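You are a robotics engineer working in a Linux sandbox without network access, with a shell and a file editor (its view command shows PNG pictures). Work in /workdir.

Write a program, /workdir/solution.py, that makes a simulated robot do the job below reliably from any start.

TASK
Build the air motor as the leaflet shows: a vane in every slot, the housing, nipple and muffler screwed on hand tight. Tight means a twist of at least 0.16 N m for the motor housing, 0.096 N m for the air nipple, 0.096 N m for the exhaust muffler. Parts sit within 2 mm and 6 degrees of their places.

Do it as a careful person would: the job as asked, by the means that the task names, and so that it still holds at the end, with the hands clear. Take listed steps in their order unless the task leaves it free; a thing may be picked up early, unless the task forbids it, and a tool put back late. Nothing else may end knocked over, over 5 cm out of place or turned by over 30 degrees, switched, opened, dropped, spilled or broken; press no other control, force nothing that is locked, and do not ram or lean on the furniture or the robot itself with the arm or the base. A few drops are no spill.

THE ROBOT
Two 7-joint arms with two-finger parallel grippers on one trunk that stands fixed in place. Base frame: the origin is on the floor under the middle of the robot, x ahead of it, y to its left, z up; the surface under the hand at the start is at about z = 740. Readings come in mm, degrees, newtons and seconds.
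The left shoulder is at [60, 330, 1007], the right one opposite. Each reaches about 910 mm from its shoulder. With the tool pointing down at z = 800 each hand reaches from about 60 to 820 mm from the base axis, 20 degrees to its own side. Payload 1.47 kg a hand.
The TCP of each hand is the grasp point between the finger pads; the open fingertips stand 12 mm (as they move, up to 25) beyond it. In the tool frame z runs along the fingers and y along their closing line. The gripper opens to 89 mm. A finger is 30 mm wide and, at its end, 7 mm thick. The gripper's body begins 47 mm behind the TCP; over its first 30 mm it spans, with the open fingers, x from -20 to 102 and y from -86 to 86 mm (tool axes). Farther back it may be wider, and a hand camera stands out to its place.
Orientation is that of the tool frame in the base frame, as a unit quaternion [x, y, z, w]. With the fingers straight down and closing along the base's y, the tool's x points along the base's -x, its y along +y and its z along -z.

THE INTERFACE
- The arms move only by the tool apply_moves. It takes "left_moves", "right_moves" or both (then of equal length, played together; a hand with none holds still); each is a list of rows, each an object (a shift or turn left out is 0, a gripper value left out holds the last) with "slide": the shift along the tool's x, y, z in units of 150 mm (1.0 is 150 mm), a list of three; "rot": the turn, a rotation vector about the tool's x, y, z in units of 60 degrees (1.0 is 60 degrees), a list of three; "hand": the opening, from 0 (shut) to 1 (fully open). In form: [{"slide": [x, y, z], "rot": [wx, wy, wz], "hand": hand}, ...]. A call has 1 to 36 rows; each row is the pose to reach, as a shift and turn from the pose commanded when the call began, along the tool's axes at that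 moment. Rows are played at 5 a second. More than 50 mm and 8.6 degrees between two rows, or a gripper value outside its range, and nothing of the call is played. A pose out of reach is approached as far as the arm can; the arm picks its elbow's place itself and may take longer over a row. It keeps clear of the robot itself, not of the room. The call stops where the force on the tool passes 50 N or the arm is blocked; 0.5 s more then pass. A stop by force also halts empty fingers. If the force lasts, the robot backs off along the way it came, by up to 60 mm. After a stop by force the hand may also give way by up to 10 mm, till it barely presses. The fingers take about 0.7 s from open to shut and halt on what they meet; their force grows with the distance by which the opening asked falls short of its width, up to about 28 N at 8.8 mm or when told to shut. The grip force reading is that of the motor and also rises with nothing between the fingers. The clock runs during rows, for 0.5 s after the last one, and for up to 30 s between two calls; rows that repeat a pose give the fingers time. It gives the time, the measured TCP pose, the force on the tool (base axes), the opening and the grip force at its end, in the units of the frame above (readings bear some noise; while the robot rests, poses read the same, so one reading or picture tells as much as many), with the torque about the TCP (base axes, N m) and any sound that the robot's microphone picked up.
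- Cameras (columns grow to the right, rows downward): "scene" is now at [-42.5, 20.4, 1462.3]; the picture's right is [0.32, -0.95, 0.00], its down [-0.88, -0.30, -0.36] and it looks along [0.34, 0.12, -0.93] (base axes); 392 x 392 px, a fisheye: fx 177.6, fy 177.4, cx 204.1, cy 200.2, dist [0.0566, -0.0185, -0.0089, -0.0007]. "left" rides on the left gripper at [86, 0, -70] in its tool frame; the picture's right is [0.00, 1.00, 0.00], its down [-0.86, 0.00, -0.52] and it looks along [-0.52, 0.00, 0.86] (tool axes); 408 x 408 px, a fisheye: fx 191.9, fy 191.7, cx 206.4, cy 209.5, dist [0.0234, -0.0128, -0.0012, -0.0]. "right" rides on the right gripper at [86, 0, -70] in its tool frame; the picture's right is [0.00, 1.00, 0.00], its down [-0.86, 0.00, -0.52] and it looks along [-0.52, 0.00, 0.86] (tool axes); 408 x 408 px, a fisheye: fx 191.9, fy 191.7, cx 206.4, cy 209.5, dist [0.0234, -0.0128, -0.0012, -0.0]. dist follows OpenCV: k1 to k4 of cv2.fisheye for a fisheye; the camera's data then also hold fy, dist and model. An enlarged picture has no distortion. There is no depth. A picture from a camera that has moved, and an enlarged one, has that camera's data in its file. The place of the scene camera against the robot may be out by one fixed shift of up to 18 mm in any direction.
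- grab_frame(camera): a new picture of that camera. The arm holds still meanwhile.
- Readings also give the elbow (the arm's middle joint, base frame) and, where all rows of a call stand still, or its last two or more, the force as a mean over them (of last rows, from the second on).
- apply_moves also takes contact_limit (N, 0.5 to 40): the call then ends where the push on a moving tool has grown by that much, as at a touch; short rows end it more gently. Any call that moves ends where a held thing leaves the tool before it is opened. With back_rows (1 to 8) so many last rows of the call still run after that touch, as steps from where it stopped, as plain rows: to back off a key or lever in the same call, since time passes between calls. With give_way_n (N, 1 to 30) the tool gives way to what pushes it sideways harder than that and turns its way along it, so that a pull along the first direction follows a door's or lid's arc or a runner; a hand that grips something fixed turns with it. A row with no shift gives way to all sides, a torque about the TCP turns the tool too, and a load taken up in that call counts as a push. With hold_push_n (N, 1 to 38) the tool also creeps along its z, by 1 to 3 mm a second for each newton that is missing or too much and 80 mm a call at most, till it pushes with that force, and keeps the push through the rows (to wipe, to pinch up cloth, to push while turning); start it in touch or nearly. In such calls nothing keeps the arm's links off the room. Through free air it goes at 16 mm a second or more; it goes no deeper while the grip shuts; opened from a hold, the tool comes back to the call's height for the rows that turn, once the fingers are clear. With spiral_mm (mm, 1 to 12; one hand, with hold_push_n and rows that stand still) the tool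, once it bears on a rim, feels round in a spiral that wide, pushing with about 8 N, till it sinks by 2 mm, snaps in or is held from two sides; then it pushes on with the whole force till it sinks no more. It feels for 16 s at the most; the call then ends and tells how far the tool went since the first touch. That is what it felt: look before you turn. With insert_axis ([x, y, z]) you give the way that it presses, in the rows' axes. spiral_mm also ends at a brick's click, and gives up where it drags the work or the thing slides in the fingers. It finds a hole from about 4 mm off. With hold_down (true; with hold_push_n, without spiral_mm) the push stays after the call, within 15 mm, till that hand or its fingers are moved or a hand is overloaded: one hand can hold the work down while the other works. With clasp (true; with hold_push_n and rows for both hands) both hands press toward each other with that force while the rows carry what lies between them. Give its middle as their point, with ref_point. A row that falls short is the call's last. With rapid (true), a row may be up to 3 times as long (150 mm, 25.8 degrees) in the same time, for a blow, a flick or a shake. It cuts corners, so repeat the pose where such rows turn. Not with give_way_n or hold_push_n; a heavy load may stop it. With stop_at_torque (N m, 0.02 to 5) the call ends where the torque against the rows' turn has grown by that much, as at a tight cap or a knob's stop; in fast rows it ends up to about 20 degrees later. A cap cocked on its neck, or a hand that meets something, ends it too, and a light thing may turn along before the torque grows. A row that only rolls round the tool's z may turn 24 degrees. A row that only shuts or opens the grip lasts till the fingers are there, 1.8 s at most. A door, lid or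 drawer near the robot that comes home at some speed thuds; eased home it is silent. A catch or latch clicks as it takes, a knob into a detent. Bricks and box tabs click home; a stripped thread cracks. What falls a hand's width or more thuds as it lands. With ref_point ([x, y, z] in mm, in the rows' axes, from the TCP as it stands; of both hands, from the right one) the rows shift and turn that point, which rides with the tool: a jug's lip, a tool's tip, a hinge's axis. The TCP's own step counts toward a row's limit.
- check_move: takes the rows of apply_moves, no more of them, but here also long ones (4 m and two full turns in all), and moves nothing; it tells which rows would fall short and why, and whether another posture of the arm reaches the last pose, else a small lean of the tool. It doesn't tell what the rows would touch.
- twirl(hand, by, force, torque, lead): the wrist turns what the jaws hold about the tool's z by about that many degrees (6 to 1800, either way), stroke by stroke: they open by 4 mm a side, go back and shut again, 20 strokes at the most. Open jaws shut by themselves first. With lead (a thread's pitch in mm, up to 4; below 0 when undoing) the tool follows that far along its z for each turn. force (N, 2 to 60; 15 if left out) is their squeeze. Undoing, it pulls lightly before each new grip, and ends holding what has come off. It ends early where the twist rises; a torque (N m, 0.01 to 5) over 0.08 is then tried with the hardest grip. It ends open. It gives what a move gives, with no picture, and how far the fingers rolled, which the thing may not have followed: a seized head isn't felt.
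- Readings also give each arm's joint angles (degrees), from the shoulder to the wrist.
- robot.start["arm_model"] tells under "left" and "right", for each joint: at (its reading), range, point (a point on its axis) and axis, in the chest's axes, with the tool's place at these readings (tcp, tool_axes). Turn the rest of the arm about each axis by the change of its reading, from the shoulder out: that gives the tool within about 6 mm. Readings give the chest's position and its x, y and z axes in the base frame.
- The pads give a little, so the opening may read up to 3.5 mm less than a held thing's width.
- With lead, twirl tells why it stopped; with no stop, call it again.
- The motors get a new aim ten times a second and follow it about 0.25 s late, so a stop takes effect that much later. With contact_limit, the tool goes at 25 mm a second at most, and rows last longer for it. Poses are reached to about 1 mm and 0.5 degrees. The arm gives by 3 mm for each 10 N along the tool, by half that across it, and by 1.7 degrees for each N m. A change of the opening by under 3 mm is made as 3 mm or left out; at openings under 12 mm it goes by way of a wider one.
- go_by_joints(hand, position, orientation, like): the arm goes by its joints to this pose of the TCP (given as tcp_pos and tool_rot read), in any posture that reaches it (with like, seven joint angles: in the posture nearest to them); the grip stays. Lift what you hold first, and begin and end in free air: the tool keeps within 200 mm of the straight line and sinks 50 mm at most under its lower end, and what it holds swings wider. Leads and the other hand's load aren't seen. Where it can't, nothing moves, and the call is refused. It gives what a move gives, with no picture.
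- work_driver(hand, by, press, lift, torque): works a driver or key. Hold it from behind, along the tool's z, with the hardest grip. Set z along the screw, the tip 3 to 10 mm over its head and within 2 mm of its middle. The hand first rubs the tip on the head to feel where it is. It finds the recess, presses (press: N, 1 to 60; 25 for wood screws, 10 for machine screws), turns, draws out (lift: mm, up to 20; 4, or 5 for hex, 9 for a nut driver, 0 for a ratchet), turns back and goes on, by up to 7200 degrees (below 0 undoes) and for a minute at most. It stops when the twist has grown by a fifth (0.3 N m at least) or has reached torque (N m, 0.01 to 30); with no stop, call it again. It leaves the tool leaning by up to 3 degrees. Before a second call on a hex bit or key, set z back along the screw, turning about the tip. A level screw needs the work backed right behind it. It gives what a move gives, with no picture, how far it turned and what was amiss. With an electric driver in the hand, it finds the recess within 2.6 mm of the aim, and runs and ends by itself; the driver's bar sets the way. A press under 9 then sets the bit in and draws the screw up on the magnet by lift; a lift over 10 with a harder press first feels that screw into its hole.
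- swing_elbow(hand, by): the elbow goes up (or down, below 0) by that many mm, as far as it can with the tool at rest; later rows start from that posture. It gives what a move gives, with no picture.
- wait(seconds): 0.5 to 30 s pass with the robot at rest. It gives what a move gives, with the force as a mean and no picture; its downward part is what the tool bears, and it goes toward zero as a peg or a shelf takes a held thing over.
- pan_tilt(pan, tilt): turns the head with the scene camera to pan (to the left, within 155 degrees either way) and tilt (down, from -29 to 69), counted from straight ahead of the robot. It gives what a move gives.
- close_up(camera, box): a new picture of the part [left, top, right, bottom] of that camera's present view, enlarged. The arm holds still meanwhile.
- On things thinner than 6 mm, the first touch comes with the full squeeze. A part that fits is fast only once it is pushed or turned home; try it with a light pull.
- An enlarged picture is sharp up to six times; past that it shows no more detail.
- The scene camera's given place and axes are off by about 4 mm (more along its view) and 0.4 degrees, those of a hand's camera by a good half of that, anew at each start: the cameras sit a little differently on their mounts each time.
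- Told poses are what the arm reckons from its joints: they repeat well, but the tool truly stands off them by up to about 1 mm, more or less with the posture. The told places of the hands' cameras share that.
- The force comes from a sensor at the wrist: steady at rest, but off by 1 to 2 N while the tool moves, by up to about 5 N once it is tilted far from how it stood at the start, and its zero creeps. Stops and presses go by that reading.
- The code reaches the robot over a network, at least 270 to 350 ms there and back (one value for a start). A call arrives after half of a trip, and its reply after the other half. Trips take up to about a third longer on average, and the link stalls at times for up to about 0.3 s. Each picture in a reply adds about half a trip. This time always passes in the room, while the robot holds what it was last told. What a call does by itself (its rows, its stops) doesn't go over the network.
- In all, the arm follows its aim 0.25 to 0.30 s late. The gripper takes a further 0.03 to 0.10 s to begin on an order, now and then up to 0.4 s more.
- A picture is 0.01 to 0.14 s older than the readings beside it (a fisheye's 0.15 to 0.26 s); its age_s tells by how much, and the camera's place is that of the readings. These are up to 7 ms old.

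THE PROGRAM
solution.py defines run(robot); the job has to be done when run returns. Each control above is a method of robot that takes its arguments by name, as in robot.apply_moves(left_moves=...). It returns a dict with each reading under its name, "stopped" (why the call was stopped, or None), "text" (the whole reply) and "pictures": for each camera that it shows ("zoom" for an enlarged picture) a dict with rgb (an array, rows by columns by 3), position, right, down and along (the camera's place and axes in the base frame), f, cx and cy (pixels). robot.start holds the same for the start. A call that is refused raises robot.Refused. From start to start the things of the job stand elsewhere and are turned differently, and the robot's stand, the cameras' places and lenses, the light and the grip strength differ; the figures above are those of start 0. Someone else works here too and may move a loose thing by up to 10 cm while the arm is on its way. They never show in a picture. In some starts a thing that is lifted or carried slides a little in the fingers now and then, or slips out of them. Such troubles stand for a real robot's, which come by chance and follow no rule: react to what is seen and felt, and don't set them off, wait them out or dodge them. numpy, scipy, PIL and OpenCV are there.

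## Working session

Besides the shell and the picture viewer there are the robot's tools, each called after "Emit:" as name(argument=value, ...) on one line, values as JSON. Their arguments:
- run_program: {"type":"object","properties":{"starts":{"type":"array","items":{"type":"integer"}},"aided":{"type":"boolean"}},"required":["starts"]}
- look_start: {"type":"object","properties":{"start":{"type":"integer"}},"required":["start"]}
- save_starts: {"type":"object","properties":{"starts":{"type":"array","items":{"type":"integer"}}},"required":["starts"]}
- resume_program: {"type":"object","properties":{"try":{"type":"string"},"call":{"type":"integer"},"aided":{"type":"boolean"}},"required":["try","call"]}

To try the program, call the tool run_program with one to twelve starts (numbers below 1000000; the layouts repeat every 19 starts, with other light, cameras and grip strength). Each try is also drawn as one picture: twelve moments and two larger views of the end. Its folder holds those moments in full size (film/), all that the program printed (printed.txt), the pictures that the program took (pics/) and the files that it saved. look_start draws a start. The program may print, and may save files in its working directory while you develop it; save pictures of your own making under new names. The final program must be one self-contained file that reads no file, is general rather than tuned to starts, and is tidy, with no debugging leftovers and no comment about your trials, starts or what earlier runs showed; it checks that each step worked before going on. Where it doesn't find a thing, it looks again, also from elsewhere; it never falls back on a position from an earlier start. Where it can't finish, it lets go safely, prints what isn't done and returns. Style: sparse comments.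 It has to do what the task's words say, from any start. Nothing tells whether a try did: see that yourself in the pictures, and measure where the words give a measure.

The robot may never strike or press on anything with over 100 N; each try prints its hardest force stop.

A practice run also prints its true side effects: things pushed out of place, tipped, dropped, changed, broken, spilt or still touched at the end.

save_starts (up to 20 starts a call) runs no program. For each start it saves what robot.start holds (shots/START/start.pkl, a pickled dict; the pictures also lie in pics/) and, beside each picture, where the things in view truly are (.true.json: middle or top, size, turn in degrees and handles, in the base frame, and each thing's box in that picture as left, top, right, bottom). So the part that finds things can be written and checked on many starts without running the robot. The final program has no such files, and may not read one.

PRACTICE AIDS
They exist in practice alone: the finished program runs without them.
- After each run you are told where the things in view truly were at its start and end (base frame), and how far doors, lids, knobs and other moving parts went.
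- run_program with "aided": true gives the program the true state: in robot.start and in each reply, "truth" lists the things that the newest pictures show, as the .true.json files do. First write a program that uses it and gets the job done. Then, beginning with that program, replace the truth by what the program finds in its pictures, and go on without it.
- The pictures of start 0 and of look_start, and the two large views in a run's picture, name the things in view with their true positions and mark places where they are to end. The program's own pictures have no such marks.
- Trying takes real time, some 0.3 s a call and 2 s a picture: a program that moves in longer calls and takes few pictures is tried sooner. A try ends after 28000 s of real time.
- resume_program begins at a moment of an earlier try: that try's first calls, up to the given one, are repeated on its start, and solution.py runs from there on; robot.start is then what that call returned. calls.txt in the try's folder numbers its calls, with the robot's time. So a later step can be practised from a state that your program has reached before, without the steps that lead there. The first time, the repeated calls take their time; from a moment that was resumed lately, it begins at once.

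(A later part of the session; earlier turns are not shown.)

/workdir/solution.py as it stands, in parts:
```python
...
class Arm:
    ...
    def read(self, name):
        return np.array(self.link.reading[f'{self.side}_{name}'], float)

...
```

View /workdir/pics/y0.png

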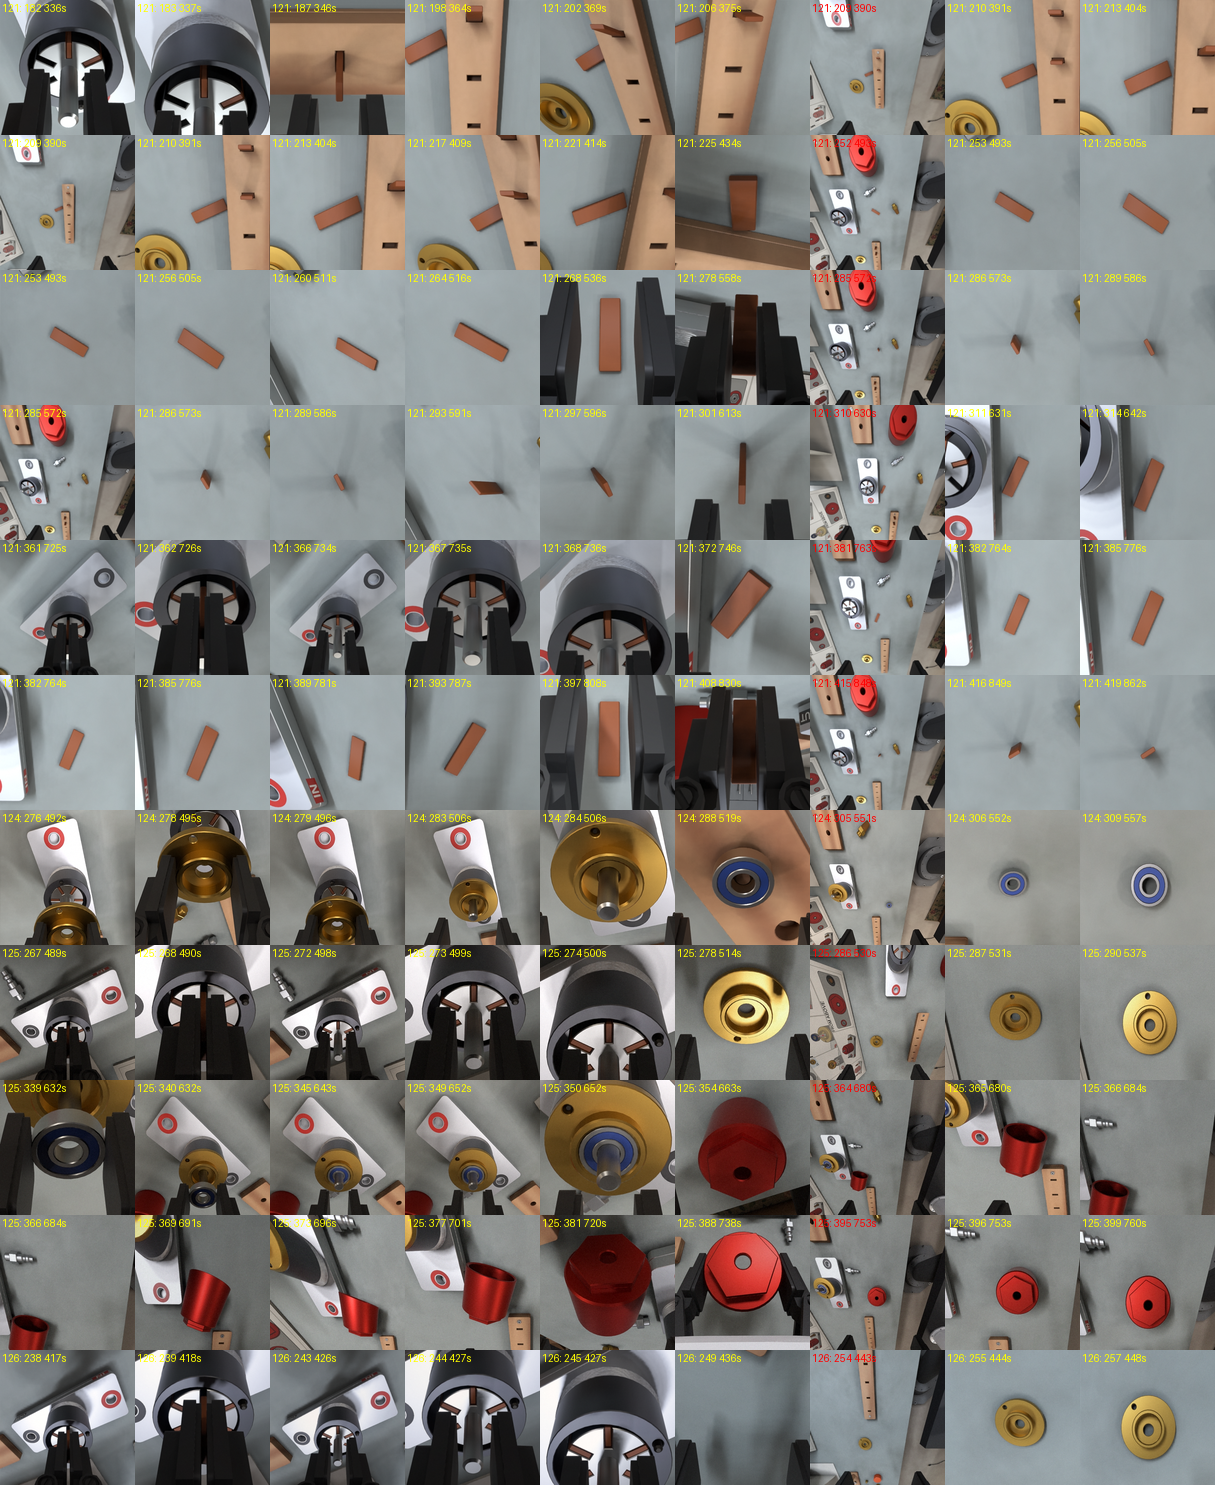

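View /workdir/pics/y1.png

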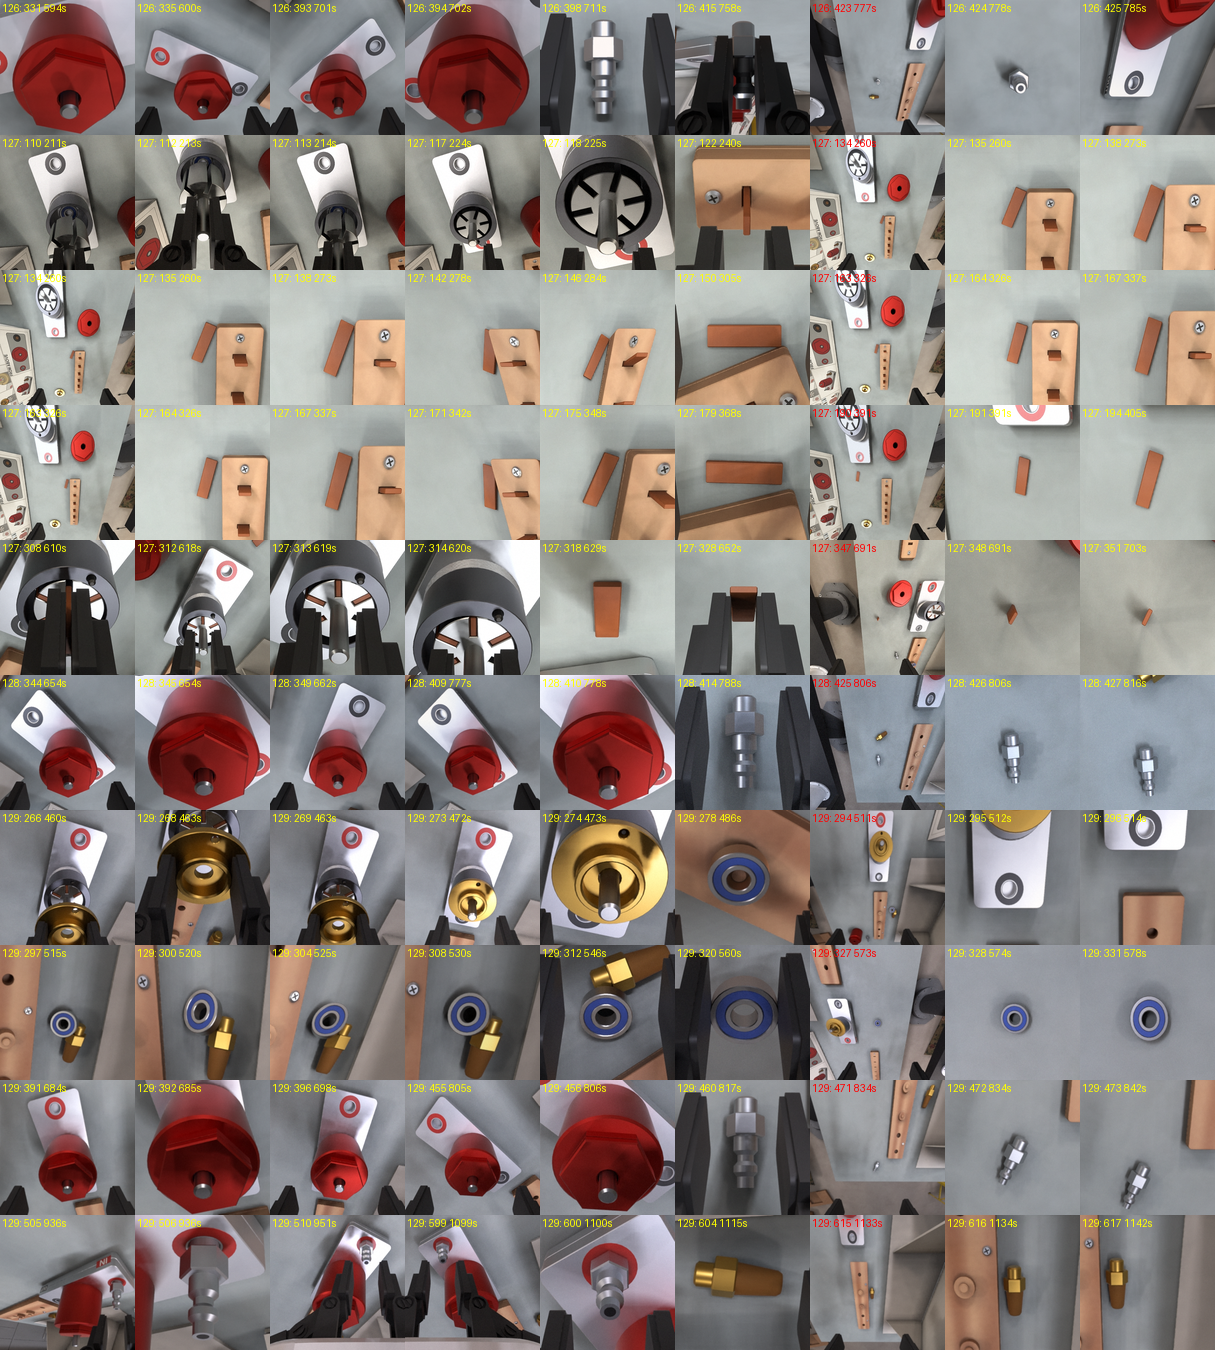

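```bash
cd /workdir && cmp solution.py runs/058_start141/solution.py && echo "same as the file that ran" && python3 -c "import ast;ast.parse(open('solution.py').read());import solution;print(solution.run)" && grep -n "^import\|^from" solution.py && grep -nE "open\(|np\.load|pickle|truth|DEV|note\(|\.save\(|imwrite" solution.py; grep -n "print(" solution.py
```

```text
same as the file that ran
<function run at 0x7f98a12b0c20>
2:import math
3:from collections import Counter, namedtuple
4:from contextlib import suppress
5:from functools import cached_property, lru_cache, reduce
6:from itertools import chain, product
8:import cv2
9:import numpy as np
10:from scipy.spatial.transform import Rotation
1951:                print(f'Not done: {name} and all after it ({trouble}).')
1954:            print('The air motor is built.')
```

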